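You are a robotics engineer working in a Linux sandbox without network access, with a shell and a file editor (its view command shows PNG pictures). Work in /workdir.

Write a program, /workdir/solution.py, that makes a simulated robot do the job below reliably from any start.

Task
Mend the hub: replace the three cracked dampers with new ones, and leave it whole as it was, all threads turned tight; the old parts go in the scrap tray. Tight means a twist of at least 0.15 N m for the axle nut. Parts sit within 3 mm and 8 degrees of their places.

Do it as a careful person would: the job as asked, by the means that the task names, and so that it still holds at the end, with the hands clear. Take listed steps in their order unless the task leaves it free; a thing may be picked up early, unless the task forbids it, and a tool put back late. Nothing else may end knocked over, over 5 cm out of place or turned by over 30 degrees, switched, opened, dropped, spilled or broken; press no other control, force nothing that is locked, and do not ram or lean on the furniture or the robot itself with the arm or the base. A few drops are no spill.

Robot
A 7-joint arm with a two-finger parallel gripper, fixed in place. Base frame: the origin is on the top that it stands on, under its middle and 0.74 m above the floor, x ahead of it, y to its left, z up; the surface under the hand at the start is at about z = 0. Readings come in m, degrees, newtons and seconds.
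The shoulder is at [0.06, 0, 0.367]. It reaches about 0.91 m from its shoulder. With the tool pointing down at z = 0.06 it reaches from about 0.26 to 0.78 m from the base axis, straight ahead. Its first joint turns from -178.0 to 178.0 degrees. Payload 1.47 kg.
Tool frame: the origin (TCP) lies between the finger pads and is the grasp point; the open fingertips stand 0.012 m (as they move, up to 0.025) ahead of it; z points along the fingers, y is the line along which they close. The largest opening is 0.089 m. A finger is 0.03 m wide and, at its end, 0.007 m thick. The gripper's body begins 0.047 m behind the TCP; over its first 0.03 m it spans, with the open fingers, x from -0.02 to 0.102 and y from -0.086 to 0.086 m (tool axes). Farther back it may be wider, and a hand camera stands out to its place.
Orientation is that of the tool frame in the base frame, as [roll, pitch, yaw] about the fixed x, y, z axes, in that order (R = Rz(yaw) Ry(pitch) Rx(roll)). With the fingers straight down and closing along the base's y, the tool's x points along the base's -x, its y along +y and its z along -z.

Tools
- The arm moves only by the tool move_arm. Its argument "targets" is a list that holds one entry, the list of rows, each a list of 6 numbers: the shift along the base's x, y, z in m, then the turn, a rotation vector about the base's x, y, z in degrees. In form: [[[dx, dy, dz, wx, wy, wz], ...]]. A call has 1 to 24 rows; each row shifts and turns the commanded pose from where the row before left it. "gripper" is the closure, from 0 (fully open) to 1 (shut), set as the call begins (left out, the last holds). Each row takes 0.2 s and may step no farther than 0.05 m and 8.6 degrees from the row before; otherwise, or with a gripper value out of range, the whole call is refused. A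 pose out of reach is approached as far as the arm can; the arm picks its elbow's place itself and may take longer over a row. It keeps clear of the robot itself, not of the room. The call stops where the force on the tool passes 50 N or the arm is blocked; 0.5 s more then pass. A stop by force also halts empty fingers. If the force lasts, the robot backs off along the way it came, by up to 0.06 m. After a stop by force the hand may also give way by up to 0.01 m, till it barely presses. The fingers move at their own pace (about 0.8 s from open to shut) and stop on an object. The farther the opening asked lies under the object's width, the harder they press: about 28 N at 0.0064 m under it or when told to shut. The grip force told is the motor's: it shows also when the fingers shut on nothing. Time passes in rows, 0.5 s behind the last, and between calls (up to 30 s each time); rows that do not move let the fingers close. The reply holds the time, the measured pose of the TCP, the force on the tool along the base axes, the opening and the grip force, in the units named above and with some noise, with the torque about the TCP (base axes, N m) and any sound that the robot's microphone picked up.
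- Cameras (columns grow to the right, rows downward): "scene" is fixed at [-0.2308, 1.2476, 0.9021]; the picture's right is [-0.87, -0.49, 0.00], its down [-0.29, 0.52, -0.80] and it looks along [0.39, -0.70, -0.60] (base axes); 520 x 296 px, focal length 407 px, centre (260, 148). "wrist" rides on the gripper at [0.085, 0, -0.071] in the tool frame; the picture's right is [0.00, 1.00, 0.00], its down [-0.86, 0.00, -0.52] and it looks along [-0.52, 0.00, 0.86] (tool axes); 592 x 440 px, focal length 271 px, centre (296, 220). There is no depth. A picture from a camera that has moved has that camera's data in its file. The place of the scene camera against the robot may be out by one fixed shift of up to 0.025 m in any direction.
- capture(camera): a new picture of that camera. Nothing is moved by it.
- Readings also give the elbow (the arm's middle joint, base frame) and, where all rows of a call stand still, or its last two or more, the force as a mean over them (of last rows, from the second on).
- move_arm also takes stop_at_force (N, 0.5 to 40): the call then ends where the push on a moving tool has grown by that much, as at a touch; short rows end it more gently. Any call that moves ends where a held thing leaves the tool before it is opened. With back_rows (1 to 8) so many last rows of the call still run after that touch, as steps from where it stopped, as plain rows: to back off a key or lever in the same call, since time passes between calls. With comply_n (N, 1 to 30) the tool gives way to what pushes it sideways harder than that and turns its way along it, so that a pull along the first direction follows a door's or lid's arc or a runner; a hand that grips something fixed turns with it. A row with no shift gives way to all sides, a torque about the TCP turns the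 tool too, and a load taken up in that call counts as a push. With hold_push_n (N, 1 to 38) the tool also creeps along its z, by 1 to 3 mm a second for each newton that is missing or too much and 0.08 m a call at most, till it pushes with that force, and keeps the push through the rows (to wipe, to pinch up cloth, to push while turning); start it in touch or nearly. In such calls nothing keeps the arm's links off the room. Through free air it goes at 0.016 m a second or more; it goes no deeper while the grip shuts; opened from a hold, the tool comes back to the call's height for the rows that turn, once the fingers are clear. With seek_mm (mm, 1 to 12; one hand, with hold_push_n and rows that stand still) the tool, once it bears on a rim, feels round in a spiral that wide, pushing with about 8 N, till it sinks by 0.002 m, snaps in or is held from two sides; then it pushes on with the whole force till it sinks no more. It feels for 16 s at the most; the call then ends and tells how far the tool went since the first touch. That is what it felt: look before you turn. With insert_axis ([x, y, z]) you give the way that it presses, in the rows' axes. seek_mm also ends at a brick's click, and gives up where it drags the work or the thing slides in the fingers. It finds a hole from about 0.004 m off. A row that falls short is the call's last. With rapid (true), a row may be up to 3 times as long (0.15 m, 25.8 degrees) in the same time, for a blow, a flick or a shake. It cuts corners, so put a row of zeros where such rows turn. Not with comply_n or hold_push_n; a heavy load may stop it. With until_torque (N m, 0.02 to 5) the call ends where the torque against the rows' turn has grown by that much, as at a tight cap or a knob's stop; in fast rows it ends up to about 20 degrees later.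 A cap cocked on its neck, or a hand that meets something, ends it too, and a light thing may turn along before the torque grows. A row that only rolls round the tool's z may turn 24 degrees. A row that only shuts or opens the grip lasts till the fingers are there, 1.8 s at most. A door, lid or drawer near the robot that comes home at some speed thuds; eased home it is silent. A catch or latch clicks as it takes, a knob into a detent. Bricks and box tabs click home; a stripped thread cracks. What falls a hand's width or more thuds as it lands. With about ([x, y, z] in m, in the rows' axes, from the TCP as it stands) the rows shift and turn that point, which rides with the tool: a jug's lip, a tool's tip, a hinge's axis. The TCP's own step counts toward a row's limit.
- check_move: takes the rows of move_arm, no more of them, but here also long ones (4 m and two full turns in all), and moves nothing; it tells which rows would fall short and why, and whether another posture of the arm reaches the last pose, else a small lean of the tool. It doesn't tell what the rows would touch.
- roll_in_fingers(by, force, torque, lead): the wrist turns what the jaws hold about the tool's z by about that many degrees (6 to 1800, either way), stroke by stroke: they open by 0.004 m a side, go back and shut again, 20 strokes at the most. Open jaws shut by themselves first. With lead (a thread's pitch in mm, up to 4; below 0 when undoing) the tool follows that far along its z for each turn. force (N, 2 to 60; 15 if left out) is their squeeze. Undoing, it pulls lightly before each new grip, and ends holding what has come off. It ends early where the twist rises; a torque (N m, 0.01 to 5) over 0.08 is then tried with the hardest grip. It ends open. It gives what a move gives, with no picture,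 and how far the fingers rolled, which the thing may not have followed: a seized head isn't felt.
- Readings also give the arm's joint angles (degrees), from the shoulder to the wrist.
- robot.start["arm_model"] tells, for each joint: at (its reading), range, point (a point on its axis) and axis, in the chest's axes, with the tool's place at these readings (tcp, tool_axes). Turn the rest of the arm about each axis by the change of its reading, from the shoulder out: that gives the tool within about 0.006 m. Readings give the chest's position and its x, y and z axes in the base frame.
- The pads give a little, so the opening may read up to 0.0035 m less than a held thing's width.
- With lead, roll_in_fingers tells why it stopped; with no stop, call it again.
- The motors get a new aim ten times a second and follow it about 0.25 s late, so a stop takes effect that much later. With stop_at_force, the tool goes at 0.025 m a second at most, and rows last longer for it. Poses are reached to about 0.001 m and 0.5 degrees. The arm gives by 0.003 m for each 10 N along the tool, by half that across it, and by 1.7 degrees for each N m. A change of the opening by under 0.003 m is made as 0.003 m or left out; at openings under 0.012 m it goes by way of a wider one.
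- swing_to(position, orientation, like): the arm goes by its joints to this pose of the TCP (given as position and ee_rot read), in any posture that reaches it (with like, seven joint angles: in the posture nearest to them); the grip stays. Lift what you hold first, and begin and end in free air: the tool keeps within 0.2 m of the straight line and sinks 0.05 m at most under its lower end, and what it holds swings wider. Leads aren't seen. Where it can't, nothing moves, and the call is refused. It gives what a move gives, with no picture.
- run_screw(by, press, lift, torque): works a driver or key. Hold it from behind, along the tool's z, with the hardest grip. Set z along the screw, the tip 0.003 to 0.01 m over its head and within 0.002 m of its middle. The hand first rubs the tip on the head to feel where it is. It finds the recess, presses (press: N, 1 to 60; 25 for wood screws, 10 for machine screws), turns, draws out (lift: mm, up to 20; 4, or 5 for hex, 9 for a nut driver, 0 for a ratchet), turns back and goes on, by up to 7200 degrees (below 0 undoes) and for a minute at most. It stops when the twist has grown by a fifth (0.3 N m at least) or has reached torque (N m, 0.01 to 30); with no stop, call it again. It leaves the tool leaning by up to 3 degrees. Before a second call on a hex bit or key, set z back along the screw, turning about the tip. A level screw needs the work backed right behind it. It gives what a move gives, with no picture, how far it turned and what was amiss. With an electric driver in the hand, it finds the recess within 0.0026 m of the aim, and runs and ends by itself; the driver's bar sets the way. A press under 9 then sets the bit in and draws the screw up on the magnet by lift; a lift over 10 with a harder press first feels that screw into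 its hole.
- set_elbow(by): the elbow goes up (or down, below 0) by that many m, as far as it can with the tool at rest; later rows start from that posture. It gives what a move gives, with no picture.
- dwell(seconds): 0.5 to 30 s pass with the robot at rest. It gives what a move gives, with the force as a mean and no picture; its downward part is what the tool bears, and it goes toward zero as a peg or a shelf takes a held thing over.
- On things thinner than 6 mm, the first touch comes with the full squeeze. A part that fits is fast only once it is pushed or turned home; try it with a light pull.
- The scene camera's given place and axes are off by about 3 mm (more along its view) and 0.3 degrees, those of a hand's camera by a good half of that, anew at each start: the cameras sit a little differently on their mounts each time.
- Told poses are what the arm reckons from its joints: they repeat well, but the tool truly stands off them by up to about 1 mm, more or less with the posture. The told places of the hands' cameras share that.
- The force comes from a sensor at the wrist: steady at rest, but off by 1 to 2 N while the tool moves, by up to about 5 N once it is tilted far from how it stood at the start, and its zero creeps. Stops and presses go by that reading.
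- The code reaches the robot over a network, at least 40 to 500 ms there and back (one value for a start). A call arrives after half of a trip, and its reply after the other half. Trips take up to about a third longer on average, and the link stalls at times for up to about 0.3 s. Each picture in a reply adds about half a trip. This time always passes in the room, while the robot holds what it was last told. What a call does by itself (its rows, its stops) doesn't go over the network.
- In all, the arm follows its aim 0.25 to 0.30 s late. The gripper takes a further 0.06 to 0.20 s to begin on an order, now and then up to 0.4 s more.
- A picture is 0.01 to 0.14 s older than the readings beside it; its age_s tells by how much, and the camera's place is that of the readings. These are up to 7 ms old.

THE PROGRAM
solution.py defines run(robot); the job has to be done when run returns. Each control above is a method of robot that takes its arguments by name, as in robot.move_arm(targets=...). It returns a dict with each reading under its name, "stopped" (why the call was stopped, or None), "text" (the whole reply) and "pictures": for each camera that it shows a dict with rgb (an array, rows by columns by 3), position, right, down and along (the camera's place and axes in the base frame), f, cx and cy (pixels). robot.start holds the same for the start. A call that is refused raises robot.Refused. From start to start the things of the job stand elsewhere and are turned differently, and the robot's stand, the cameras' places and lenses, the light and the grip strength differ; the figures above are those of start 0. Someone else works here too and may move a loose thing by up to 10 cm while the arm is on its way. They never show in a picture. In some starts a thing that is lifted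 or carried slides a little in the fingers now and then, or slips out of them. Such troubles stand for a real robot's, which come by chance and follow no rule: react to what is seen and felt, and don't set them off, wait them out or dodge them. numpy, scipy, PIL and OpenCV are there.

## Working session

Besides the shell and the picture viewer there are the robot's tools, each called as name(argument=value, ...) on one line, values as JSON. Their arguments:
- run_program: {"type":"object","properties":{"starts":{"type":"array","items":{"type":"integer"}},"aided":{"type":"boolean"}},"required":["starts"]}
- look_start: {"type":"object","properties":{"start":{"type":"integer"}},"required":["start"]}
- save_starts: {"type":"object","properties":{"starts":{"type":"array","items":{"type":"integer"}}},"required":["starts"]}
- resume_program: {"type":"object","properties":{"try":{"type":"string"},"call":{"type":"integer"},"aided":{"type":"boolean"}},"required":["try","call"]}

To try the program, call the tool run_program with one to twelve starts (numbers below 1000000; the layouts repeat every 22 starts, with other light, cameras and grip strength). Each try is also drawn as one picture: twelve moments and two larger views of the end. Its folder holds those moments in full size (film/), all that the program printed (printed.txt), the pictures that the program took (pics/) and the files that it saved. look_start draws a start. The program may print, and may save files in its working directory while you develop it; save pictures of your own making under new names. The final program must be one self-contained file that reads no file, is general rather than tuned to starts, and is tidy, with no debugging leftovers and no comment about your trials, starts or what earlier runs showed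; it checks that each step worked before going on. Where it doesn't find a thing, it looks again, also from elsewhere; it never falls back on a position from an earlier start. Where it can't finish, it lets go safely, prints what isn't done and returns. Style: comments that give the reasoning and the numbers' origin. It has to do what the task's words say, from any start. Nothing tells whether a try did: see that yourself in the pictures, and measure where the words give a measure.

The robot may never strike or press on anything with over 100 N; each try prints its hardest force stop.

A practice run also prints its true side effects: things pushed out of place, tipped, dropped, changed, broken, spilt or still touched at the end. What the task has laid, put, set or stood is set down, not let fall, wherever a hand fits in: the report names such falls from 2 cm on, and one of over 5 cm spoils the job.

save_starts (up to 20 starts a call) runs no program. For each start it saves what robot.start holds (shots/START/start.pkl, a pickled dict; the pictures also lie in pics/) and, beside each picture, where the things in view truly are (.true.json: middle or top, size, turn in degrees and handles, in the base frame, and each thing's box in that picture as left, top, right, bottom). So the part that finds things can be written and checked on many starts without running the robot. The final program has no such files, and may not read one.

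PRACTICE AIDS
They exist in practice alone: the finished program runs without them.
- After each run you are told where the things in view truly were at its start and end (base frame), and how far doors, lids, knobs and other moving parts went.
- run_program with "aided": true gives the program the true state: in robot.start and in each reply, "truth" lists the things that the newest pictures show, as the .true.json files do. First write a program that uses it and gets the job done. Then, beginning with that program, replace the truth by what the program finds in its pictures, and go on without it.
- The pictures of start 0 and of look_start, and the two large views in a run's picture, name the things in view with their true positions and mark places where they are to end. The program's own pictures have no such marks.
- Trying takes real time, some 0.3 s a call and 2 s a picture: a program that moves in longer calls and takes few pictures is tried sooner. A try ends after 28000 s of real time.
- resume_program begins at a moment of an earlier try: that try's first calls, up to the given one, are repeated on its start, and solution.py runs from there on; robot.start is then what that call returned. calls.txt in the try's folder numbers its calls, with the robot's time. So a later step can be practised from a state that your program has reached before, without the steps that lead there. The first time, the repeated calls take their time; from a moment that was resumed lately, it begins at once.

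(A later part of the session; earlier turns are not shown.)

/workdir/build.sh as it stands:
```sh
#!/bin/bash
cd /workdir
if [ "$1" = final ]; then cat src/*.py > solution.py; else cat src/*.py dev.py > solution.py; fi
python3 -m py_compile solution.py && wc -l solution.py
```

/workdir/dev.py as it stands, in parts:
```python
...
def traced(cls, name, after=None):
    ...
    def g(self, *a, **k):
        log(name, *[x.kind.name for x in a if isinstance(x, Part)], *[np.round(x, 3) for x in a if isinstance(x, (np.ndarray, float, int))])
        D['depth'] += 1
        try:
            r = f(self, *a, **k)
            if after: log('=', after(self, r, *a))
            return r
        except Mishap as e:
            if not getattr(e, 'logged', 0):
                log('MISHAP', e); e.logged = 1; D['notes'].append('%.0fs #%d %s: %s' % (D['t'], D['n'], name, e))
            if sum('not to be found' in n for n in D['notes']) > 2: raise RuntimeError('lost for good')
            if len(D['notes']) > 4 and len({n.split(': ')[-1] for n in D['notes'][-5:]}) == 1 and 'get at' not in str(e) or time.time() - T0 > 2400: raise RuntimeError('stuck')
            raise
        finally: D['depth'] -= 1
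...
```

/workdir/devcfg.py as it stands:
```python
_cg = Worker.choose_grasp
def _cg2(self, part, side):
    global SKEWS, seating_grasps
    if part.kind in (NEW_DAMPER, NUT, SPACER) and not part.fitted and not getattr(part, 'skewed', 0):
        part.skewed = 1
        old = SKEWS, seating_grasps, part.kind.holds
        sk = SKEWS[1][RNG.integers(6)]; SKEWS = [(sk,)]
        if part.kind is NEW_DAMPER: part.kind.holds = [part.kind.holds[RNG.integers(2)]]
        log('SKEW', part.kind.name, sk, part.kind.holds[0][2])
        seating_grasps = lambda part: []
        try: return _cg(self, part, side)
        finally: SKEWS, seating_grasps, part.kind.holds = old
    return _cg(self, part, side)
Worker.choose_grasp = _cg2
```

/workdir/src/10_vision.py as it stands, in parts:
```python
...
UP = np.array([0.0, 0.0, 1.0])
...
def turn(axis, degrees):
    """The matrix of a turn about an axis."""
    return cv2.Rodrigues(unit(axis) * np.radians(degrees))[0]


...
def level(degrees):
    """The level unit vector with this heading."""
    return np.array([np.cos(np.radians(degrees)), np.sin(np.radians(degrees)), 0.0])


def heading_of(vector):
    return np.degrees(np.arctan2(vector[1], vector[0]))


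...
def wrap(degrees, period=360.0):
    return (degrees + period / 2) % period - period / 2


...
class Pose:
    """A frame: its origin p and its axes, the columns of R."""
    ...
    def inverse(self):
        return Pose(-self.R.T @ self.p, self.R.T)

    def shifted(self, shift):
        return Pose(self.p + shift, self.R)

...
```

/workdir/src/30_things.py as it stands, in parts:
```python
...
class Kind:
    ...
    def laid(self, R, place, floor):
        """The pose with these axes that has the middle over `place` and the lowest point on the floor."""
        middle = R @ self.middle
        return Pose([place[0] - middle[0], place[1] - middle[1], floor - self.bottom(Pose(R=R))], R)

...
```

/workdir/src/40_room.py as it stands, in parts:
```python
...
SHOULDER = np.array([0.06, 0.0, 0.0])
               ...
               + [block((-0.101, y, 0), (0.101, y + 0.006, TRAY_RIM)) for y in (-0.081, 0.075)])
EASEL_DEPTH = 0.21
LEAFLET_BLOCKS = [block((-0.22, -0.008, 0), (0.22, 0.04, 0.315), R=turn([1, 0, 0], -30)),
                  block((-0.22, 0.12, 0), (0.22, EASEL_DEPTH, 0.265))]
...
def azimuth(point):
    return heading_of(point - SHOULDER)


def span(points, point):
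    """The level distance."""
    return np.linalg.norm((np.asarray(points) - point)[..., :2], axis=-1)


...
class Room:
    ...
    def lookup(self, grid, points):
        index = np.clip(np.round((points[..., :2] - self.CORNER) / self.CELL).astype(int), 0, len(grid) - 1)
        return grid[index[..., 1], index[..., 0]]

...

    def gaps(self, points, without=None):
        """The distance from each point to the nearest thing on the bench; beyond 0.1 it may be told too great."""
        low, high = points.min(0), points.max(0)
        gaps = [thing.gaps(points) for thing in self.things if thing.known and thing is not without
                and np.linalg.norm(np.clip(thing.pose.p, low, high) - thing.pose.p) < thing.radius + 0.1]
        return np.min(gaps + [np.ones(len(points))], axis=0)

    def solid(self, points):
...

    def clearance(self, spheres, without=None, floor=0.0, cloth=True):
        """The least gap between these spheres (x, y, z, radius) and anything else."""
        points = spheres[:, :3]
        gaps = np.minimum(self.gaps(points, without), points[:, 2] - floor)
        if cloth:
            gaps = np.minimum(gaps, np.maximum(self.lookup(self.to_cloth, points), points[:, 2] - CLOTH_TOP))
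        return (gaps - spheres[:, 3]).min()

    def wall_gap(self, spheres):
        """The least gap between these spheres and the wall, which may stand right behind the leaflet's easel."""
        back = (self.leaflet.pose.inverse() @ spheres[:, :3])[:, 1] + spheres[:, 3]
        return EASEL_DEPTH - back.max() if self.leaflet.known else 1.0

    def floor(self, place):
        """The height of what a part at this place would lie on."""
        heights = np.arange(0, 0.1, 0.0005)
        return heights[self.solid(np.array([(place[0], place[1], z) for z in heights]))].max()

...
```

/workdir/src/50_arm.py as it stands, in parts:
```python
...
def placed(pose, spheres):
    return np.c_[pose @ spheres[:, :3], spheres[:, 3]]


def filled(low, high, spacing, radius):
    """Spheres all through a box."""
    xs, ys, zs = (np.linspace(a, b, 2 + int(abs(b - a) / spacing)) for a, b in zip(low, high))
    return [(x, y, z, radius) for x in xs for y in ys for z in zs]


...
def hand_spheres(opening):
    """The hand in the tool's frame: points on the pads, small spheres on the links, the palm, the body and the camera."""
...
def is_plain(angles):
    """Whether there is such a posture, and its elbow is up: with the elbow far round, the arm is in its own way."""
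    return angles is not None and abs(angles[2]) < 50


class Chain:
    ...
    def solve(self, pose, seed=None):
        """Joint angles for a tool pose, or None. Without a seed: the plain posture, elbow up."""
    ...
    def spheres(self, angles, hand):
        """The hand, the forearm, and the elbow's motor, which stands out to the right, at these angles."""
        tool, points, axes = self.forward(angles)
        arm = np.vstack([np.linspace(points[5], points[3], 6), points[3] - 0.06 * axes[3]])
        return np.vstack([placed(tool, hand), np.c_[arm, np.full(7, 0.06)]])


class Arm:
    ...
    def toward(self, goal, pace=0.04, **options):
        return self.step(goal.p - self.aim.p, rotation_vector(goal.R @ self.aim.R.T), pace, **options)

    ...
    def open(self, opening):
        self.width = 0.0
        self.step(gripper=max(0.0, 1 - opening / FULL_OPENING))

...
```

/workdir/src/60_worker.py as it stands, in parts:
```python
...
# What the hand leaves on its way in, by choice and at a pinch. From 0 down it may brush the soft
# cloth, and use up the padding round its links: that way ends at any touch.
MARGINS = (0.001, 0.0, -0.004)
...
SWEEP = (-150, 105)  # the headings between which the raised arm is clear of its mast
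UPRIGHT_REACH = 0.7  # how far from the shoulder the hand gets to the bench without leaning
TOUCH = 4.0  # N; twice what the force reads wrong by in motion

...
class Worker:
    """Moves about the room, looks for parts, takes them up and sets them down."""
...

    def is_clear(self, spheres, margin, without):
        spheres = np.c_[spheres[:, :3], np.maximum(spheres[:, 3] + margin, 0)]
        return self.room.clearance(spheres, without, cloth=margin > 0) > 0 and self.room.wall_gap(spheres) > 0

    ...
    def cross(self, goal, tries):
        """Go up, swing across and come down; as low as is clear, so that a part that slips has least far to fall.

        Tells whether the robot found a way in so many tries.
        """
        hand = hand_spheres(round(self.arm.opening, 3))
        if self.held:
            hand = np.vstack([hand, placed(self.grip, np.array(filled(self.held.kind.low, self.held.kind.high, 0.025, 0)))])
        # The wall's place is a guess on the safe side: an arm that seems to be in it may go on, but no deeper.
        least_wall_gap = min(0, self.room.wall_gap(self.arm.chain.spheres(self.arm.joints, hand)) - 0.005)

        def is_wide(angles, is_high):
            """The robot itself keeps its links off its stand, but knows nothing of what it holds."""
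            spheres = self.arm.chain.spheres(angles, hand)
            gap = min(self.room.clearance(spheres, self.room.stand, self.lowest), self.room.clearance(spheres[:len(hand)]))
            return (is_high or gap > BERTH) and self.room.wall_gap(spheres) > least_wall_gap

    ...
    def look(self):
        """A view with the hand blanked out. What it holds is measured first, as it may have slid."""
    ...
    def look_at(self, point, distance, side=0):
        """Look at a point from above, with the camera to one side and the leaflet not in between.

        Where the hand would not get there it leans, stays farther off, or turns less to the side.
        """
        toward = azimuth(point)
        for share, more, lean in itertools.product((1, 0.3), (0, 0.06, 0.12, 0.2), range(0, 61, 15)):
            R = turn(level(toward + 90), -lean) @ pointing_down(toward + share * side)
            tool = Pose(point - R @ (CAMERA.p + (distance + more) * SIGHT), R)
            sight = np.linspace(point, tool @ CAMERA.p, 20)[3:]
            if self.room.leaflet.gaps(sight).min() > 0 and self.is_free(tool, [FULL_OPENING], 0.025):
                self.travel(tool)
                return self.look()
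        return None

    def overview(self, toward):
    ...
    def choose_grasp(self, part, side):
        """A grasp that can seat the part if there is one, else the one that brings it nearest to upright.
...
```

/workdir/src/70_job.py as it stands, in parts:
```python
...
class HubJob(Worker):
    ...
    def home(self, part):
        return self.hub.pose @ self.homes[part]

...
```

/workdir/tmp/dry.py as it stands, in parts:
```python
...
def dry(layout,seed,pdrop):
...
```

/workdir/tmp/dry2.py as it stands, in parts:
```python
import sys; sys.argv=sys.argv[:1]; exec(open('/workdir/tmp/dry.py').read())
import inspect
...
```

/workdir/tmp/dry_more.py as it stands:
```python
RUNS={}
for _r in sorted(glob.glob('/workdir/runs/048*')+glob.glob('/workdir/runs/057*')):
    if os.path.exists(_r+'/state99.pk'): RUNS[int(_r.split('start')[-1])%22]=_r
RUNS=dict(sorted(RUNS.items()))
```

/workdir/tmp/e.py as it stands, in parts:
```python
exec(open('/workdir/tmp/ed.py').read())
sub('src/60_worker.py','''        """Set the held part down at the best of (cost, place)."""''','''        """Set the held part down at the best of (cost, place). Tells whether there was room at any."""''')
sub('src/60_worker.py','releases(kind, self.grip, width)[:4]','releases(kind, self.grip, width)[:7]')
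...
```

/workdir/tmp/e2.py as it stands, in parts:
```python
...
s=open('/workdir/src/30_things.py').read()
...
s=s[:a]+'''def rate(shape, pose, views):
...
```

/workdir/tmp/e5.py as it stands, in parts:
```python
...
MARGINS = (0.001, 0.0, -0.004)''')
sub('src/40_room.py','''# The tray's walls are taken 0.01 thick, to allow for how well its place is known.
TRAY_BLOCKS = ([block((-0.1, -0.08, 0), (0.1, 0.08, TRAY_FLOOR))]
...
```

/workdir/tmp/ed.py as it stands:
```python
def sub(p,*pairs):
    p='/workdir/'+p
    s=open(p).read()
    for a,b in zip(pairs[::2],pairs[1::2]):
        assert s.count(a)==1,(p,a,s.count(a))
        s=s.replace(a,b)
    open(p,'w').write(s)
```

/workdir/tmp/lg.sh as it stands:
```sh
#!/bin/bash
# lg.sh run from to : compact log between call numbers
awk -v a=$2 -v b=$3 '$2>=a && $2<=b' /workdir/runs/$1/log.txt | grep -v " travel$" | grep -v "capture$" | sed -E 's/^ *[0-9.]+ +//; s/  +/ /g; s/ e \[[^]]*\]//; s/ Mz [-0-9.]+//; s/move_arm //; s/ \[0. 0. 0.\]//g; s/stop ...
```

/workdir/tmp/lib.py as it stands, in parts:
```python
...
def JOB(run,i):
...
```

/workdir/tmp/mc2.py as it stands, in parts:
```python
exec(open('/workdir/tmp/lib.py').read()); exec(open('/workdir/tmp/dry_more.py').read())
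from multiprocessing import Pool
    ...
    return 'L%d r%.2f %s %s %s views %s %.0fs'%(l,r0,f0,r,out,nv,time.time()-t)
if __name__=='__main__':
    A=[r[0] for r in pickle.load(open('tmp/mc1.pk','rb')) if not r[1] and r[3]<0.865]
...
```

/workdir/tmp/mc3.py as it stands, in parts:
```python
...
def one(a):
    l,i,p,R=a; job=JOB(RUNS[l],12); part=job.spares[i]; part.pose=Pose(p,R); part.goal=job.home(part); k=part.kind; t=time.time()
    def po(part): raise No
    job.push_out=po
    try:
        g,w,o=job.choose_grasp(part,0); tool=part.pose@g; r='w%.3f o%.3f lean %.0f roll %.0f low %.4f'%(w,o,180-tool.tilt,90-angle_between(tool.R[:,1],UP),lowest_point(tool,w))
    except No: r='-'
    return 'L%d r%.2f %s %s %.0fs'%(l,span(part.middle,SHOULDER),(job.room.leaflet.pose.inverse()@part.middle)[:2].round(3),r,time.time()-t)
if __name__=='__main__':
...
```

```bash
cd /workdir && : > devcfg.py && sed -i 's/time.time() - T0 > 2400/time.time() - T0 > 900/' dev.py && cat > tmp/e1.py <<'E'
exec(open('/workdir/tmp/ed.py').read())
sub('src/40_room.py', '''EASEL_DEPTH = 0.21
''', '''# The leaflet is found to within 0.004, so its blocks are made larger all round by at least twice that.
EASEL_DEPTH, EASEL_PADDING = 0.21, 0.008
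''')
sub('src/40_room.py', '''    def gaps(self, points, without=None):
        """The distance from each point to the nearest thing on the bench; beyond 0.1 it may be told too great."""
        low, high = points.min(0), points.max(0)
        gaps = [thing.gaps(points) for thing in self.things if thing.known and thing is not without
                and np.linalg.norm(np.clip(thing.pose.p, low, high) - thing.pose.p) < thing.radius + 0.1]
        return np.min(gaps + [np.ones(len(points))], axis=0)
''', '''    def gaps(self, points, without=None, padded=True):
        """The distance from each point to the nearest thing on the bench; beyond 0.1 it may be told too great."""
        low, high = points.min(0), points.max(0)
        near = [thing for thing in self.things if thing.known and thing is not without
                and np.linalg.norm(np.clip(thing.pose.p, low, high) - thing.pose.p) < thing.radius + 0.1]
        gaps = [thing.gaps(points) + EASEL_PADDING * (thing is self.leaflet and not padded) for thing in near]
        return np.min(gaps + [np.ones(len(points))], axis=0)
''')
sub('src/40_room.py', '''floor=0.0, cloth=True):''', '''floor=0.0, cloth=True, padded=True):''')
sub('src/40_room.py', '''self.gaps(points, without), points[:, 2] - floor)''', '''self.gaps(points, without, padded), points[:, 2] - floor)''')
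sub('src/60_worker.py', '''        return self.room.clearance(spheres, without, cloth=margin > 0) > 0 and self.room.wall_gap(spheres) > 0''',
'''        return min(self.room.clearance(spheres, without, cloth=margin > 0, padded=margin >= 0), self.room.wall_gap(spheres)) > 0''')
sub('src/60_worker.py', 'use up the padding round its links: that way', 'use up the padding round its links and the leaflet: that way')
E
python3 tmp/e1.py; cat > tmp/mc4.py <<'E'
exec(open('/workdir/tmp/lib.py').read()); exec(open('/workdir/tmp/dry_more.py').read())
from multiprocessing import Pool
def samples(l,N):
    job=JOB(RUNS[l],12); rng=np.random.default_rng(l); out=[]; tot=0
    for i,part in enumerate(job.spares):
        k=part.kind
        for _ in range(N):
            place=part.middle+rng.uniform(0.05,0.1)*level(rng.uniform(0,360)); pose=k.laid(turn(UP,rng.uniform(0,360)),place,job.room.floor(place)+0.0002)
            c=pose@k.shape.corners
            if job.room.gaps(c+0.001*UP,part,False).min()>0.0005 and job.room.lookup(job.room.to_edge,place)>0.03:
                tot+=1
                if job.room.leaflet.gaps(c).min()<0.02 and span(place,SHOULDER)<0.83: out.append((l,i,pose.p,pose.R))
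    return out,tot
class No(Exception): pass
def one(a):
    global EASEL_PADDING
    l,i,p,R=a; job=JOB(RUNS[l],12); part=job.spares[i]; part.pose=Pose(p,R); part.goal=job.home(part); t=time.time(); r=''
    def po(part): raise No
    job.push_out=po
    for EASEL_PADDING in (0,0.008):
        try: job.choose_grasp(part,0); r+='+'; break
        except No: r+='-'
    return r,'L%d r%.2f %s %s %.0fs'%(l,span(part.middle,SHOULDER),(job.room.leaflet.pose.inverse()@part.middle)[:2].round(3),r,time.time()-t)
if __name__=='__main__':
    S=[samples(l,25) for l in RUNS]; A=sum([s[0] for s in S],[]); print(len(A),'of',sum(s[1] for s in S))
    A+=[(18,2,np.array([x,y,0.0002]),turn(UP,a)) for x,y,a in ((0.7625,0.2663,6.7),(0.7746,0.2539,8),(0.787,0.243,9))]
    with Pool(2) as P:
        for r in P.imap(one,A):
            if r[0]!='+': print(r[1],flush=True)
E
time timeout 200 python3 tmp/mc4.py
```

```text
60 of 1140
L1 r0.76 [-0.234  0.046] -- 9s
L1 r0.79 [-0.251  0.064] -- 5s
L2 r0.73 [-0.19  -0.012] -+ 9s
L2 r0.72 [-0.171 -0.013] -+ 9s
L2 r0.79 [-0.245 -0.003] -+ 4s
L14 r0.77 [-0.199 -0.02 ] -+ 4s
L15 r0.81 [-0.256 -0.002] -+ 2s
L15 r0.73 [-0.174 -0.016] -+ 7s
L15 r0.81 [-0.235  0.025] -- 2s
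L15 r0.72 [-0.159 -0.017] -+ 8s
L15 r0.75 [-0.191 -0.016] -+ 9s
L17 r0.79 [-0.245  0.005] -+ 3s
L18 r0.75 [-0.231  0.036] -- 9s
L19 r0.73 [-0.244  0.031] -- 11s
L18 r0.75 [-0.239  0.013] -+ 8s
L18 r0.76 [-0.239  0.03 ] -- 6s
L18 r0.77 [-0.241  0.047] -- 6s
real	1m30.965s
user	2m52.279s
sys	0m0.263s
```

```bash
cd /workdir && cat > devcfg.py <<'E'
DROPS = {'axle nut':0.15,'spacer':0.1,'new damper':0.15,'cracked damper':0.04}
E
./build.sh
```

```text
2141 solution.py
```

run_program(starts=[6244,4402,4415,4401,4419,4418], aided=true)

```text
start 6244: the program ran to its end; ended at 861 s after 417 calls; force stops 0; side effects: none; picture: runs/060_start6244/film.png
truly, at the start (base frame, m): rear hub middle [0.462, 0.233, 0.066], turned -126.0 degrees; rear sprocket middle [0.462, 0.233, 0.077], turned -36.0 degrees; spacer collar middle [0.462, 0.233, 0.106], turned -126.0 degrees; new damper middle [0.772, 0.343, 0.019], turned 19.0 degrees; new damper middle [0.586, 0.409, 0.021], turned -68.0 degrees; new damper middle [0.596, 0.28, 0.021], turned 98.0 degrees; axle nut middle [0.462, 0.233, 0.12], turned -126.0 degrees; hub scrap top [0.322, 0.068, 0.004], turned -132.0 degrees
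truly, at the end (base frame, m): rear hub middle [0.462, 0.233, 0.066], turned -126.0 degrees; rear sprocket middle [0.462, 0.233, 0.077], turned -36.0 degrees; axle nut middle [0.462, 0.233, 0.12], turned 65.0 degrees; cracked damper middle [0.323, 0.008, 0.016], turned -28.0 degrees; cracked damper middle [0.363, 0.111, 0.016], turned 35.0 degrees; cracked damper middle [0.334, 0.08, 0.016], turned -164.0 degrees; hub scrap top [0.322, 0.068, 0.004], turned -132.0 degrees; scrap tray middle [0.322, 0.068, 0.018], turned -132.0 degrees; leaflet middle [0.648, 0.038, 0.133], turned -136.0 degrees
MENDED
434s #210 seat: the part slipped

start 4402: the program ran to its end; ended at 785 s after 385 calls; force stops 0; side effects: none; picture: runs/060_start4402/film.png
truly, at the start (base frame, m): rear hub middle [0.508, 0.149, 0.066], turned -133.0 degrees; rear sprocket middle [0.508, 0.149, 0.077], turned -43.0 degrees; spacer collar middle [0.508, 0.149, 0.106], turned -133.0 degrees; new damper middle [0.651, 0.229, 0.021], turned -66.0 degrees; new damper middle [0.701, 0.184, 0.021], turned -57.0 degrees; new damper middle [0.844, 0.262, 0.014], turned -141.0 degrees; axle nut middle [0.508, 0.149, 0.12], turned -133.0 degrees; hub scrap top [0.361, 0.001, 0.004], turned -137.0 degrees; parts board middle [0.689, 0.293, 0.005], turned -130.0 degrees; scrap tray middle [0.361, 0.001, 0.018], turned -137.0 degrees; leaflet middle [0.704, -0.038, 0.133], turned -138.0 degrees
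truly, at the end (base frame, m): rear hub middle [0.508, 0.149, 0.066], turned -133.0 degrees; rear sprocket middle [0.28, 0.22, 0.021], turned -15.0 degrees; spacer collar middle [0.52, 0.355, 0.008], turned -112.0 degrees; new damper middle [0.517, 0.186, 0.058], turned 77.0 degrees; new damper middle [0.472, 0.138, 0.058], turned -163.0 degrees; new damper middle [0.906, 0.284, 0.014], turned 69.0 degrees; axle nut middle [0.4, 0.265, 0.007], turned -22.0 degrees; cracked damper middle [0.371, 0.034, 0.016], turned 6.0 degrees; cracked damper middle [0.318, -0.04, 0.016], turned 6.0 degrees; cracked damper middle [0.406, 0.042, 0.016], turned -172.0 degrees; hub scrap top [0.361, 0.001, 0.004], turned -137.0 degrees; scrap tray middle [0.361, 0.001, 0.018], turned -137.0 degrees
seating(part)
    ~~~~~~~~~~~~~~~~~~~~~^^^^^^
  File "solution.py", line 2062, in g
    r = f(self, *a, **k)
  File "solution.py", line 1792, in take_for_seating
    self.take(part)
    ~~~~~~~~~^^^^^^
  File "solution.py", line 1731, in take
    self.pinch(part)
    ~~~~~~~~~~^^^^^^
  File "solution.py", line 2062, in g
    r = f(self, *a, **k)
  File "solution.py", line 1483, in pinch
    grasp, width, opening = self.choose_grasp(part, side)
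                            ~~~~~~~~~~~~~~~~~^^^^^^^^^^^^
  File "solution.py", line 2069, in g
    if len(D['notes']) > 4 and len({n.split(': ')[-1] for n in D['notes'][-5:]}) == 1 and 'get at' not in str(e) or time.time() - T0 > 900: raise RuntimeError('stuck')
                                                                                                                                            ^^^^^^^^^^^^^^^^^^^^^^^^^^^
RuntimeError: stuck

422s #246 set_down: the part slipped; 445s #262 choose_grasp: the fingers cannot get at the new damper

start 4415: the program ran to its end; ended at 1289 s after 550 calls; force stops 0; side effects: none; picture: runs/060_start4415/film.png
truly, at the start (base frame, m): rear hub middle [0.454, 0.236, 0.066], turned -122.0 degrees; rear sprocket middle [0.454, 0.236, 0.077], turned -32.0 degrees; spacer collar middle [0.454, 0.236, 0.106], turned -122.0 degrees; new damper middle [0.791, 0.219, 0.021], turned 138.0 degrees; new damper middle [0.72, 0.28, 0.021], turned 78.0 degrees; new damper middle [0.698, 0.154, 0.021], turned 104.0 degrees; axle nut middle [0.454, 0.236, 0.12], turned -122.0 degrees; hub scrap top [0.38, 0.014, 0.004], turned -147.0 degrees
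truly, at the end (base frame, m): rear hub middle [0.454, 0.237, 0.066], turned -122.0 degrees; rear sprocket middle [0.455, 0.237, 0.077], turned -32.0 degrees; spacer collar middle [0.455, 0.237, 0.106], turned -119.0 degrees; axle nut middle [0.454, 0.237, 0.12], turned 66.0 degrees; cracked damper middle [0.368, -0.018, 0.016], turned -3.0 degrees; cracked damper middle [0.328, -0.017, 0.016], turned -4.0 degrees; cracked damper middle [0.431, 0.047, 0.016], turned -173.0 degrees; hub scrap top [0.38, 0.014, 0.004], turned -147.0 degrees; scrap tray middle [0.38, 0.014, 0.018], turned -147.0 degrees; leaflet middle [0.738, -0.058, 0.133], turned -135.0 degrees
MENDED
DROP new damper z121 r44; 687s #314 pinch: the jaws missed the new damper; DROP new damper z85 r157

start 4401: the program ran to its end; ended at 708 s after 394 calls; force stops 0; side effects: none; picture: runs/060_start4401/film.png
truly, at the start (base frame, m): rear hub middle [0.394, -0.223, 0.066], turned 130.0 degrees; rear sprocket middle [0.394, -0.223, 0.077], turned -140.0 degrees; spacer collar middle [0.394, -0.223, 0.106], turned 130.0 degrees; new damper middle [0.636, -0.254, 0.021], turned 23.0 degrees; new damper middle [0.571, -0.238, 0.021], turned -35.0 degrees; new damper middle [0.696, -0.385, 0.021], turned -131.0 degrees; axle nut middle [0.394, -0.223, 0.12], turned 130.0 degrees; hub scrap top [0.183, -0.293, 0.004], turned -179.0 degrees; leaflet middle [0.434, -0.526, 0.133], turned -177.0 degrees; scrap tray middle [0.183, -0.293, 0.018], turned -179.0 degrees; parts board middle [0.615, -0.29, 0.005], turned 180.0 degrees
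truly, at the end (base frame, m): rear hub middle [0.394, -0.223, 0.066], turned 130.0 degrees; rear sprocket middle [0.394, -0.223, 0.077], turned -140.0 degrees; spacer collar middle [0.394, -0.223, 0.106], turned 131.0 degrees; axle nut middle [0.394, -0.223, 0.12], turned 1.0 degrees; cracked damper middle [0.214, -0.273, 0.016], turned 150.0 degrees; cracked damper middle [0.124, -0.294, 0.016], turned -33.0 degrees; cracked damper middle [0.244, -0.294, 0.016], turned 152.0 degrees; hub scrap top [0.183, -0.293, 0.004], turned -179.0 degrees; scrap tray middle [0.183, -0.293, 0.018], turned -179.0 degrees; leaflet middle [0.434, -0.526, 0.133], turned -177.0 degrees
MENDED
428s #244 set_down: the part slipped

start 4419: the program ran to its end; ended at 911 s after 438 calls; force stops 0; side effects: none; picture: runs/060_start4419/film.png
truly, at the start (base frame, m): rear hub middle [0.22, 0.49, 0.066], turned -120.0 degrees; rear sprocket middle [0.22, 0.49, 0.077], turned -30.0 degrees; spacer collar middle [0.22, 0.49, 0.106], turned -120.0 degrees; new damper middle [0.427, 0.59, 0.021], turned 10.0 degrees; new damper middle [0.573, 0.562, 0.019], turned 6.0 degrees; new damper middle [0.475, 0.544, 0.021], turned 108.0 degrees; axle nut middle [0.22, 0.49, 0.12], turned -120.0 degrees; hub scrap top [0.11, 0.307, 0.004], turned -130.0 degrees; leaflet middle [0.466, 0.279, 0.133], turned -133.0 degrees; scrap tray middle [0.11, 0.307, 0.018], turned -130.0 degrees; parts board middle [0.428, 0.583, 0.005], turned -135.0 degrees
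truly, at the end (base frame, m): rear hub middle [0.22, 0.49, 0.066], turned -120.0 degrees; rear sprocket middle [0.22, 0.49, 0.077], turned -30.0 degrees; spacer collar middle [0.221, 0.49, 0.106], turned -120.0 degrees; axle nut middle [0.22, 0.49, 0.12], turned 107.0 degrees; cracked damper middle [0.052, 0.301, 0.016], turned -77.0 degrees; cracked damper middle [0.071, 0.264, 0.016], turned 91.0 degrees; cracked damper middle [0.149, 0.355, 0.016], turned -104.0 degrees; hub scrap top [0.11, 0.307, 0.004], turned -130.0 degrees; scrap tray middle [0.11, 0.307, 0.018], turned -130.0 degrees; leaflet middle [0.466, 0.279, 0.133], turned -133.0 degrees
MENDED
226s #93 set_down: the part slipped; DROP new damper z20 r153; 683s #331 seat: the spacer has slid in the fingers

start 4418: the program ran to its end; ended at 937 s after 519 calls; force stops 0; side effects: none; picture: runs/060_start4418/film.png
truly, at the start (base frame, m): rear hub middle [0.462, 0.233, 0.066], turned -126.0 degrees; rear sprocket middle [0.462, 0.233, 0.077], turned -36.0 degrees; spacer collar middle [0.462, 0.233, 0.106], turned -126.0 degrees; new damper middle [0.771, 0.343, 0.019], turned 19.0 degrees; new damper middle [0.586, 0.409, 0.021], turned -68.0 degrees; new damper middle [0.596, 0.28, 0.021], turned 98.0 degrees; axle nut middle [0.462, 0.233, 0.12], turned -126.0 degrees; hub scrap top [0.322, 0.068, 0.004], turned -132.0 degrees; scrap tray middle [0.322, 0.068, 0.018], turned -132.0 degrees; leaflet middle [0.648, 0.038, 0.133], turned -136.0 degrees
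truly, at the end (base frame, m): rear hub middle [0.462, 0.233, 0.066], turned -126.0 degrees; rear sprocket middle [0.463, 0.232, 0.077], turned -36.0 degrees; axle nut middle [0.462, 0.233, 0.12], turned 65.0 degrees; cracked damper middle [0.324, 0.009, 0.016], turned -28.0 degrees; cracked damper middle [0.365, 0.115, 0.016], turned 36.0 degrees; cracked damper middle [0.33, 0.105, 0.016], turned -144.0 degrees; hub scrap top [0.322, 0.068, 0.004], turned -132.0 degrees; scrap tray middle [0.322, 0.068, 0.018], turned -132.0 degrees; leaflet middle [0.648, 0.038, 0.133], turned -136.0 degrees
MENDED
DROP new damper z31 r145; #288 REF; DROP new damper z151 r29; 652s #371 confirm: the sprocket is not where it was
```

```bash
cd /workdir; tmp/lg.sh 060_start4402 232 262 200 | grep -v best_fit | head -70; grep -c . runs/060_start6244/log.txt; grep -A3 "choose_grasp new" runs/060_start6244/log.txt | grep "= (" | cut -c1-150
```

```text
232 . saf=4.0 d=13x [ 0. 0. -25.] -> [464.8 135.7 85.1] F[-0.4, 0.2, 0.0] w 0.0521 ff 27.2 stopped in row 12: TOUCH as was asked
232 = above goal -0.1
232 let_go
233 . gripper=0.23 d=1x -> [464.9 135.7 85.1] F[-0.16, 0.28, -0.39] w 0.0677 ff 0.0 
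234 . d=5x [ 0.7 0.2 60. ] -> [465.3 135.9 145.2] F[-0.3, 0.2, -0.8] w 0.0677 ff 0.1 
234 = 
235 is_fitted new damper
235 = True (473.4 138.2 46.0 | y-162.4 t0.0) TRUTH d=[ 1.4 0.2 -0.2] yaw -163.0 tilt 0
235 #### STEP 14 fit a new damper
235 fit_part new damper
235 locate_part new damper
235 take_for_seating new damper
235 pinch new damper
235 choose_grasp new damper 0
235 = (-24.1 9.8 12.0 | y-130.0 t90.0) w 0.024 open 0.040
236 . swing_to dq=2 q=[2, 61, 20, 72, 19, 16, -55] -> [810.1 227.8 139.8] F[0.1, -0.3, -0.7] w 0.0677 ff 0.1 
237 . d=2x [ 0. 0. -55.9] -> [809.6 227.8 83.6] F[-0.1, 0.1, -0.7] w 0.0677 ff 0.0 
238 . gripper=0.55 d=1x -> [809.6 227.8 83.5] F[-0.18, 0.13, -0.52] w 0.0396 ff 0.0 
238 confirm new damper
239 = (852.6 253.6 14.0 | y-114.2 t90.0) TRUTH d=[0.4 0.1 0. ] yaw -141.0 tilt 90
240 . saf=4.0 d=6x [ 11.5 11.6 -19.2] -> [820.9 239.6 64.6] F[-0.2, 0.0, -0.6] w 0.0396 ff 0.0 
241 . saf=4.0 d=9x [ 16.2 15.6 -26.8] -> [837.2 255.9 37.6] F[0.1, 0.7, -0.3] w 0.0396 ff 0.1 
242 . gripper=1.0 d=1x -> [837.3 255.7 37.9] F[0.11, 0.63, -0.13] w 0.0231 ff 27.7 
242 lift new damper 0.035
243 . d=3x [ 0. 0. 35.] -> [836.6 255.4 73. ] F[-0.7, 0.2, -1.1] w 0.0231 ff 28.1 
244 measure_grip
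244 = (-5.89 11.44 22.83 | [-84.3 36.6 36.9]) rate 0.55 TRUTH d=[1.3 0.8 3. ] yaw -60.0 tilt 90
244 can_seat
244 = False
244 set_down
245 . d=2x [ 0. 0. 56.9] -> [836.8 255.3 129.7] F[-0.1, -0.1, -0.6] w 0.0231 ff 28.2 
246 . swing_to dq=76 q=[9, 64, 19, 73, 19, 8, -48] -> [790.8 290.4 116.4] F[-0.5, 0.4, 1.3] w 0.0 ff 23.1 stopped: the held thing left the tool
246 MISHAP the part slipped
246 recover
247 . gripper=1.0 d=1x -> [789.4 292.2 114. ] F[-0.28, 0.36, -0.47] w 0.0 ff 22.6 
248 . gripper=0.82 d=1x -> [789.5 292.2 114. ] F[-0.2, 0.37, -0.19] w 0.0158 ff 0.0 
249 . d=2x [-14.6 -13.1 22.7] -> [775.1 279. 136.8] F[-0.2, 0.1, -0.9] w 0.0158 ff 0.1 
249 locate_hub
250 . swing_to dq=1 q=[22, 10, -1, 129, 0, 40, 62] -> [491.2 163.8 188.4] F[0.2, -0.2, -0.6] w 0.0158 ff 0.0 
252 . swing_to dq=4 q=[12, 10, 4, 129, -1, 40, -62] -> [504. 127.1 188.1] F[0.0, 0.2, -0.6] w 0.0158 ff 0.0 
253 = (508.4 149.3 0.0 | y77.6 t0.0)
253 fit_part new damper
253 locate_part new damper
253 find new damper
254 . swing_to dq=1 q=[22, 54, -1, 53, 1, 58, 0] -> [760.3 285. 247.5] F[-0.2, 0.4, -0.2] w 0.0158 ff 0.0 
255 examine [0.908 0.284 0.012] 0.0
256 . swing_to dq=2 q=[20, 68, -2, 70, -2, -3, 64] -> [817.3 271.4 100.1] F[0.0, 0.3, -0.7] w 0.0158 ff 0.0 
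257 . d=1x [ 0. 0. -11.6] -> [818.1 271.7 89. ] F[-0.2, 0.2, -0.2] w 0.0158 ff 0.1 
259 . d=1x [ 0. 0. 11.6] -> [816.9 271.3 99.6] F[-0.2, 0.3, 0.1] w 0.0158 ff 0.1 
260 . swing_to dq=2 q=[16, 68, 2, 70, 3, -4, -65] -> [827.6 240.6 99.5] F[0.1, 0.2, -0.7] w 0.0158 ff 0.0 
261 . d=1x [ 0. 0. -11.6] -> [828.3 239.7 88.6] F[-0.3, 0.2, 0.2] w 0.0158 ff 0.0 
262 = rating 0.83 (895.4 286.4 14.0 | y-43.7 t90.0) TRUTH d=[1. 0.1 0. ] yaw 69.0 tilt 90
262 = (895.4 286.4 14.0 | y-43.7 t90.0) TRUTH d=[1. 0.1 0. ] yaw 69.0 tilt 90
262 take_for_seating new damper
262 pinch new damper
262 choose_grasp new damper 0
262 push_out new damper
262 MISHAP the fingers cannot get at the new damper
262 recover
824
 413.8  200          = (7.5 0.0 38.0 | y-0.0 t180.0) w 0.053 open 0.069
 456.6  223          = (7.5 0.0 38.0 | y0.0 t180.0) w 0.053 open 0.069
 498.6  240          = (7.5 0.0 38.0 | y180.0 t180.0) w 0.053 open 0.069
 531.3  257          = (6.6 5.5 31.4 | y10.0 t137.9) w 0.053 open 0.069
 563.5  274          = (7.5 0.0 38.0 | y0.0 t180.0) w 0.053 open 0.069
```

```bash
cd /workdir && : > devcfg.py && cat > tmp/e1.py <<'E'
exec(open('/workdir/tmp/ed.py').read())
sub('src/60_worker.py', '''        hand = hand_spheres(round(self.arm.opening, 3))
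        if self.held:
            hand = np.vstack([hand, placed(self.grip, np.array(filled(self.held.kind.low, self.held.kind.high, 0.025, 0)))])
        # The wall's''', '''        hand = self.laden_hand()
        # The wall's''')
sub('src/60_worker.py', '''    def is_clear(self, spheres, margin, without):
''', '''    def laden_hand(self):
        """The hand and what it holds, as spheres in the tool's frame."""
        hand = hand_spheres(round(self.arm.opening, 3))
        if self.held:
            hand = np.vstack([hand, placed(self.grip, np.array(filled(self.held.kind.low, self.held.kind.high, 0.025, 0)))])
        return hand

    def is_clear(self, spheres, margin, without=None):
''')
sub('src/60_worker.py', '''        self.look()

    def held_bottom(self):''', '''        self.draw_in()
        self.look()

    def draw_in(self):
        """What falls from a swing may bounce 0.15, and far out that is beyond reach: bring it nearer low over the bench."""
        start, hand = self.arm.aim, self.laden_hand()

        def is_open(tool):
            angles = self.arm.chain.solve(tool, self.arm.joints)
            return is_plain(angles) and self.is_clear(self.arm.chain.spheres(angles, hand), 0.005)

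        lengths = np.arange(0.02, span(start.p, SHOULDER) - (LEANING_REACH - 0.15), 0.01)
        ways = [-level(azimuth(start.p) + side) for side in range(-40, 41, 20)]
        ends = [end for way in ways for end in itertools.takewhile(is_open, (start.shifted(length * way) for length in lengths))]
        if ends:
            self.arm.toward(min(ends, key=lambda end: span(end.p, SHOULDER)), 0.02)

    def held_bottom(self):''')
sub('src/60_worker.py', '''UPRIGHT_REACH = 0.7  # how far from the shoulder the hand gets to the bench without leaning
''', '''UPRIGHT_REACH, LEANING_REACH = 0.7, 0.82  # how far from the shoulder the TCP gets to the bench
''')
E
python3 tmp/e1.py; cat tmp/dry.py; time timeout 250 python3 tmp/dry.py 0 "[0]" "[1,2,4,15,18,19]"
```

```text
exec(open('/workdir/tmp/lib.py').read())
import time
RUNS={0:'016_start0',2:'025_start24',4:'033_start48',5:'034_start49',6:'033_start50',7:'033_start51',8:'033_start52',9:'033_start53',10:'033_start54',11:'034_start55',12:'034_start56',13:'034_start57',14:'034_start58',15:'034_start59',16:'027_start38',18:'025_start40',19:'025_start41'}
exec(open('/workdir/tmp/dry_more.py').read()) if os.path.exists('/workdir/tmp/dry_more.py') else None
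def dry(layout,seed,pdrop):
    rng=np.random.default_rng(seed); job=JOB(RUNS[layout],5); arm=job.arm; notes=[]; S=dict(w=0,true={},maxh=0,j3=0,grasps=0,head=[])
    def goto(pose,angles=None):
        a=arm.chain.solve(pose,arm.joints if angles is None else angles)
        if a is None:
            lim=arm.chain.limits.copy(); arm.chain.limits=lim+[[-9],[9]]; a=arm.chain.solve(pose,arm.joints); arm.chain.limits=lim
        if a is None: notes.append('IK %s'%pose.p.round(2)); a=arm.joints
        arm.pose=arm.aim=pose; arm.joints=a; S['j3']=max(S['j3'],abs(a[2]))
    def step(shift=(0,0,0),rotation=(0,0,0),pace=0.04,turn_pace=8,**o):
        if 'gripper' in o:
            arm.opening=(1-o['gripper'])*FULL_OPENING if o['gripper']<1 else S['w']; arm.reply['finger_force']=28*(o['gripper']==1)
            if o['gripper']<1: S['w']=0
        new=arm.aim.nudged(np.r_[shift,np.radians(rotation)]); stopped=False
        if 'stop_at_force' not in o and np.linalg.norm(np.array(shift)[:2])>0.02:
            h=hand_spheres(round(arm.opening,3))
            if job.held: h=np.vstack([h,np.c_[job.grip@job.held.kind.shape.points,np.zeros(len(job.held.kind.shape.points))]])
            g=[job.room.clearance(placed(Pose(p,arm.aim.R),h),cloth=False) for p in np.linspace(arm.aim.p,new.p,20)]
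            if min(g)<min(g[0],g[-1],0.002)-0.001: notes.append('LEG %.0f'%(1000*min(g)))
        if job.held and 'stop_at_force' in o:
            p=new@job.grip; mid=p@job.held.kind.middle
            fl=job.home(job.held).p[2]+(0.008 if job.held is job.nut else 0) if span(p.p,job.home(job.held).p)<0.004 else job.room.floor(mid)
            b=job.held.kind.bottom(p)
            if b<fl: new=new.shifted((fl-b)*UP); stopped=True
        goto(new); return stopped
    def swing(goal,angles,*a):
        if job.held:
            k=job.held.kind; S['maxh']=max(S['maxh'],k.bottom(goal@job.grip),job.held_bottom())
            if rng.random()<pdrop:
                mid=arm.chain.forward(arm.joints+rng.random()*(angles-arm.joints)); part=job.held; at=mid[0]@job.grip@k.middle
                for it in range(200):
                    place=at+rng.normal(0,0.02+it*0.001,3); down=k.rests[rng.integers(len(k.rests))][0] if rng.random()<0.6 else -UP
                    pose=k.laid(turn(UP,rng.uniform(0,360))@swing_between(down,-UP),place,job.room.floor(place)+0.0005)
                    if job.room.gaps(pose@k.shape.corners).min()>0 and job.room.lookup(job.room.to_edge,place)>0.02: break
                S['true'][part]=job.settled(k,pose); S['w']=arm.opening=arm.width=0; goto(mid[0])
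                notes.append('DROP %s t%.0f z%.0f'%(k.name,pose.tilt,pose.p[2]*1000)); raise Mishap('slip')
        goto(goal,angles); return True
    arm.step,arm.swing=step,swing
    job.look=lambda: None; job.confirm=lambda p: None; job.locate_tray=lambda: None; job.unscrew=lambda: None
    cg=job.choose_grasp; cr=job.cross
    def cross(g,t):
        r=cr(g,t)
        if not r: notes.append('NOWAY %s'%g.p.round(2))
        return r
    job.cross=cross
    def choose_grasp(part,side):
        r=cg(part,side); S['next']=r[1]; S['grasps']+=1
        if part.kind is NEW_DAMPER: S['head'].append(int(abs(r[0].yaw)>90))
        return r
    job.choose_grasp=choose_grasp
    op=arm.open
    def open_(o): op(o); S['w']=S.pop('next',0)
    arm.open=open_
    def is_fitted(part,views):
        part.known=part.fitted=part not in S['true'] and span(part.pose.p,job.home(part).p)<0.004
        if part.fitted and part is not job.nut: part.pose=job.home(part)
        return part.fitted
    job.is_fitted=is_fitted
    def find(part,views=()):
        part.pose,part.known,part.fitted=S['true'].pop(part,part.pose),True,False
    job.find=find
    def pockets():
        for p in job.cracked: p.pose,p.known,p.fitted=job.home(p),True,True
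    if rng.random()<0.5: job.hub.pose,job.homes[job.sprocket]=job.hub.pose@Pose.upright((0,0,0),60),Pose.upright(SPROCKET_SEAT*UP,-60)
    job.find_pockets=pockets; job.check_scrap=lambda: None
    def screw():
        job.locate_part(job.nut); job.take_for_seating(job.nut); job.seat(job.round_goal(job.nut,STROKE/2),AXLE_TOP,AXLE_TOP-0.006); job.let_go()
    job.screw_on=screw
    t0=time.time(); res='ok'
    for i,(name,st) in enumerate(job.steps()):
        if i<5: continue
        trouble=None
        for n in range(15):
            try:
                if trouble: job.recover()
                st(); break
            except Mishap as e:
                trouble=e
                if str(e)!='slip' and 'upright' not in str(e): notes.append('%d:%s'%(i,str(e)[:40]))
                if time.time()-t0>150 or (len(notes)>3 and len(set(notes[-4:]))==1 and n>3 and 'get at' not in str(e)): n=99; break
        else: n=99
        if n==99: res='FAIL %d'%i; pickle.dump([(t.pose.p,t.pose.R,t.known) for t in job.room.things],open('/workdir/tmp/dryfail_%d_%d.pkl'%(layout,seed),'wb')); break
    print(layout,seed,res,'%.0fs'%(time.time()-t0),'grasps',S['grasps'],'maxh %.2f j3 %.0f'%(S['maxh'],S['j3']),''.join(map(str,S['head'])),'; '.join(n for i,n in enumerate(notes) if not i or n!=notes[i-1])[:260],flush=True)
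    return job
if __name__=='__main__' and len(sys.argv)>1:
    for seed in eval(sys.argv[2]):
        for l in (eval(sys.argv[3]) if len(sys.argv)>3 else RUNS): dry(l,seed*100+l,float(sys.argv[1]))
1 1 ok 5s grasps 13 maxh 0.16 j3 1 0000 
2 2 ok 6s grasps 14 maxh 0.16 j3 66 01100 
4 4 ok 7s grasps 14 maxh 0.16 j3 46 10001 
15 15 ok 7s grasps 14 maxh 0.16 j3 9 00001 
18 18 ok 5s grasps 13 maxh 0.16 j3 8 0100 
19 19 ok 7s grasps 14 maxh 0.16 j3 9 00011 
real	0m37.072s
user	0m36.919s
sys	0m0.068s
```

```bash
cd /workdir && cat > tmp/t11.py <<'E'
__name__='x'
exec(open('/workdir/tmp/dry.py').read())
_d=Worker.draw_in
def d(s):
    a=s.arm.aim; _d(s); b=s.arm.aim
    if span(a.p,SHOULDER)>0.68: print('   draw r %.2f -> %.2f heading %.0f lean %.0f j3 %.0f'%(span(a.p,SHOULDER),span(b.p,SHOULDER),wrap(heading_of(a.p-b.p)-azimuth(a.p)),180-a.tilt,s.arm.joints[2]))
Worker.draw_in=d
for l in eval(sys.argv[1]): dry(l,l,0)
E
(timeout 200 python3 tmp/t11.py "range(0,11)" > tmp/o1.txt & timeout 200 python3 tmp/t11.py "range(11,22)" > tmp/o2.txt; wait); cat tmp/o1.txt tmp/o2.txt | cut -c1-150
```

```text
   draw r 0.68 -> 0.68 heading -67 lean 0 j3 -0
   draw r 0.75 -> 0.67 heading 0 lean 10 j3 -2
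0 0 ok 5s grasps 13 maxh 0.16 j3 2 0000 
   draw r 0.75 -> 0.68 heading 0 lean 10 j3 -1
1 1 ok 5s grasps 13 maxh 0.16 j3 1 0000 
   draw r 0.82 -> 0.68 heading 0 lean 40 j3 35
2 2 ok 6s grasps 14 maxh 0.16 j3 66 01100 
   draw r 0.71 -> 0.68 heading -0 lean 0 j3 0
   draw r 0.70 -> 0.68 heading -0 lean 0 j3 0
3 3 ok 4s grasps 12 maxh 0.16 j3 0 110 
   draw r 0.73 -> 0.67 heading 0 lean 10 j3 -4
   draw r 0.78 -> 0.67 heading 0 lean 20 j3 0
4 4 ok 7s grasps 14 maxh 0.16 j3 46 10001 
   draw r 0.73 -> 0.67 heading 0 lean 10 j3 -1
   draw r 0.81 -> 0.67 heading 0 lean 30 j3 2
5 5 ok 6s grasps 14 maxh 0.16 j3 2 00111 LEG -0
6 6 ok 3s grasps 12 maxh 0.16 j3 0 000 
   draw r 0.71 -> 0.67 heading -0 lean 0 j3 -0
7 7 ok 4s grasps 12 maxh 0.16 j3 0 010 
   draw r 0.68 -> 0.68 heading -72 lean 0 j3 0
   draw r 0.74 -> 0.68 heading 0 lean 10 j3 2
   draw r 0.78 -> 0.67 heading 0 lean 20 j3 3
8 8 ok 8s grasps 15 maxh 0.16 j3 41 011100 
9 9 ok 5s grasps 12 maxh 0.16 j3 0 010 
   draw r 0.80 -> 0.68 heading 0 lean 40 j3 -37
10 10 ok 4s grasps 13 maxh 0.16 j3 37 0010 
11 11 ok 6s grasps 12 maxh 0.16 j3 26 001 
   draw r 0.74 -> 0.68 heading 0 lean 10 j3 -2
12 12 ok 5s grasps 13 maxh 0.16 j3 2 0000 
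13 13 ok 7s grasps 13 maxh 0.16 j3 0 1000 
   draw r 0.76 -> 0.68 heading 0 lean 20 j3 -8
   draw r 0.69 -> 0.69 heading -70 lean 0 j3 0
   draw r 0.69 -> 0.67 heading -0 lean 19 j3 1
14 14 ok 5s grasps 13 maxh 0.16 j3 8 0011 
   draw r 0.71 -> 0.67 heading 0 lean 0 j3 -0
   draw r 0.76 -> 0.67 heading 0 lean 20 j3 9
15 15 ok 6s grasps 14 maxh 0.16 j3 9 00001 
16 16 ok 8s grasps 13 maxh 0.17 j3 50 0001 
   draw r 0.70 -> 0.68 heading -0 lean 0 j3 0
   draw r 0.77 -> 0.67 heading 0 lean 20 j3 -8
17 17 ok 4s grasps 13 maxh 0.16 j3 8 0001 
   draw r 0.80 -> 0.68 heading 0 lean 30 j3 -8
18 18 ok 5s grasps 13 maxh 0.16 j3 8 0100 
   draw r 0.70 -> 0.68 heading -0 lean 0 j3 -0
   draw r 0.69 -> 0.69 heading -53 lean 0 j3 -0
   draw r 0.76 -> 0.68 heading -20 lean 20 j3 9
19 19 ok 7s grasps 14 maxh 0.16 j3 9 00011 
   draw r 0.73 -> 0.67 heading -0 lean 10 j3 -4
20 20 ok 6s grasps 13 maxh 0.16 j3 4 0110 
   draw r 0.77 -> 0.68 heading 0 lean 20 j3 -10
21 21 ok 5s grasps 13 maxh 0.16 j3 10 0001 
```

```bash
cd /workdir && sed -i "s/notes.append('LEG %.0f'%(1000\*min(g)))/notes.append('LEG %.1f %s %s'%(1000*min(g),arm.aim.p.round(2),np.round(shift,2)))/" tmp/dry.py && timeout 100 python3 tmp/t11.py "[5]"
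```

```text
   draw r 0.73 -> 0.67 heading 0 lean 10 j3 -1
   draw r 0.81 -> 0.67 heading 0 lean 30 j3 2
5 5 ok 5s grasps 14 maxh 0.16 j3 2 00111 LEG -0.5 [0.25 0.41 0.03] [-0.01 -0.03  0.05]
```

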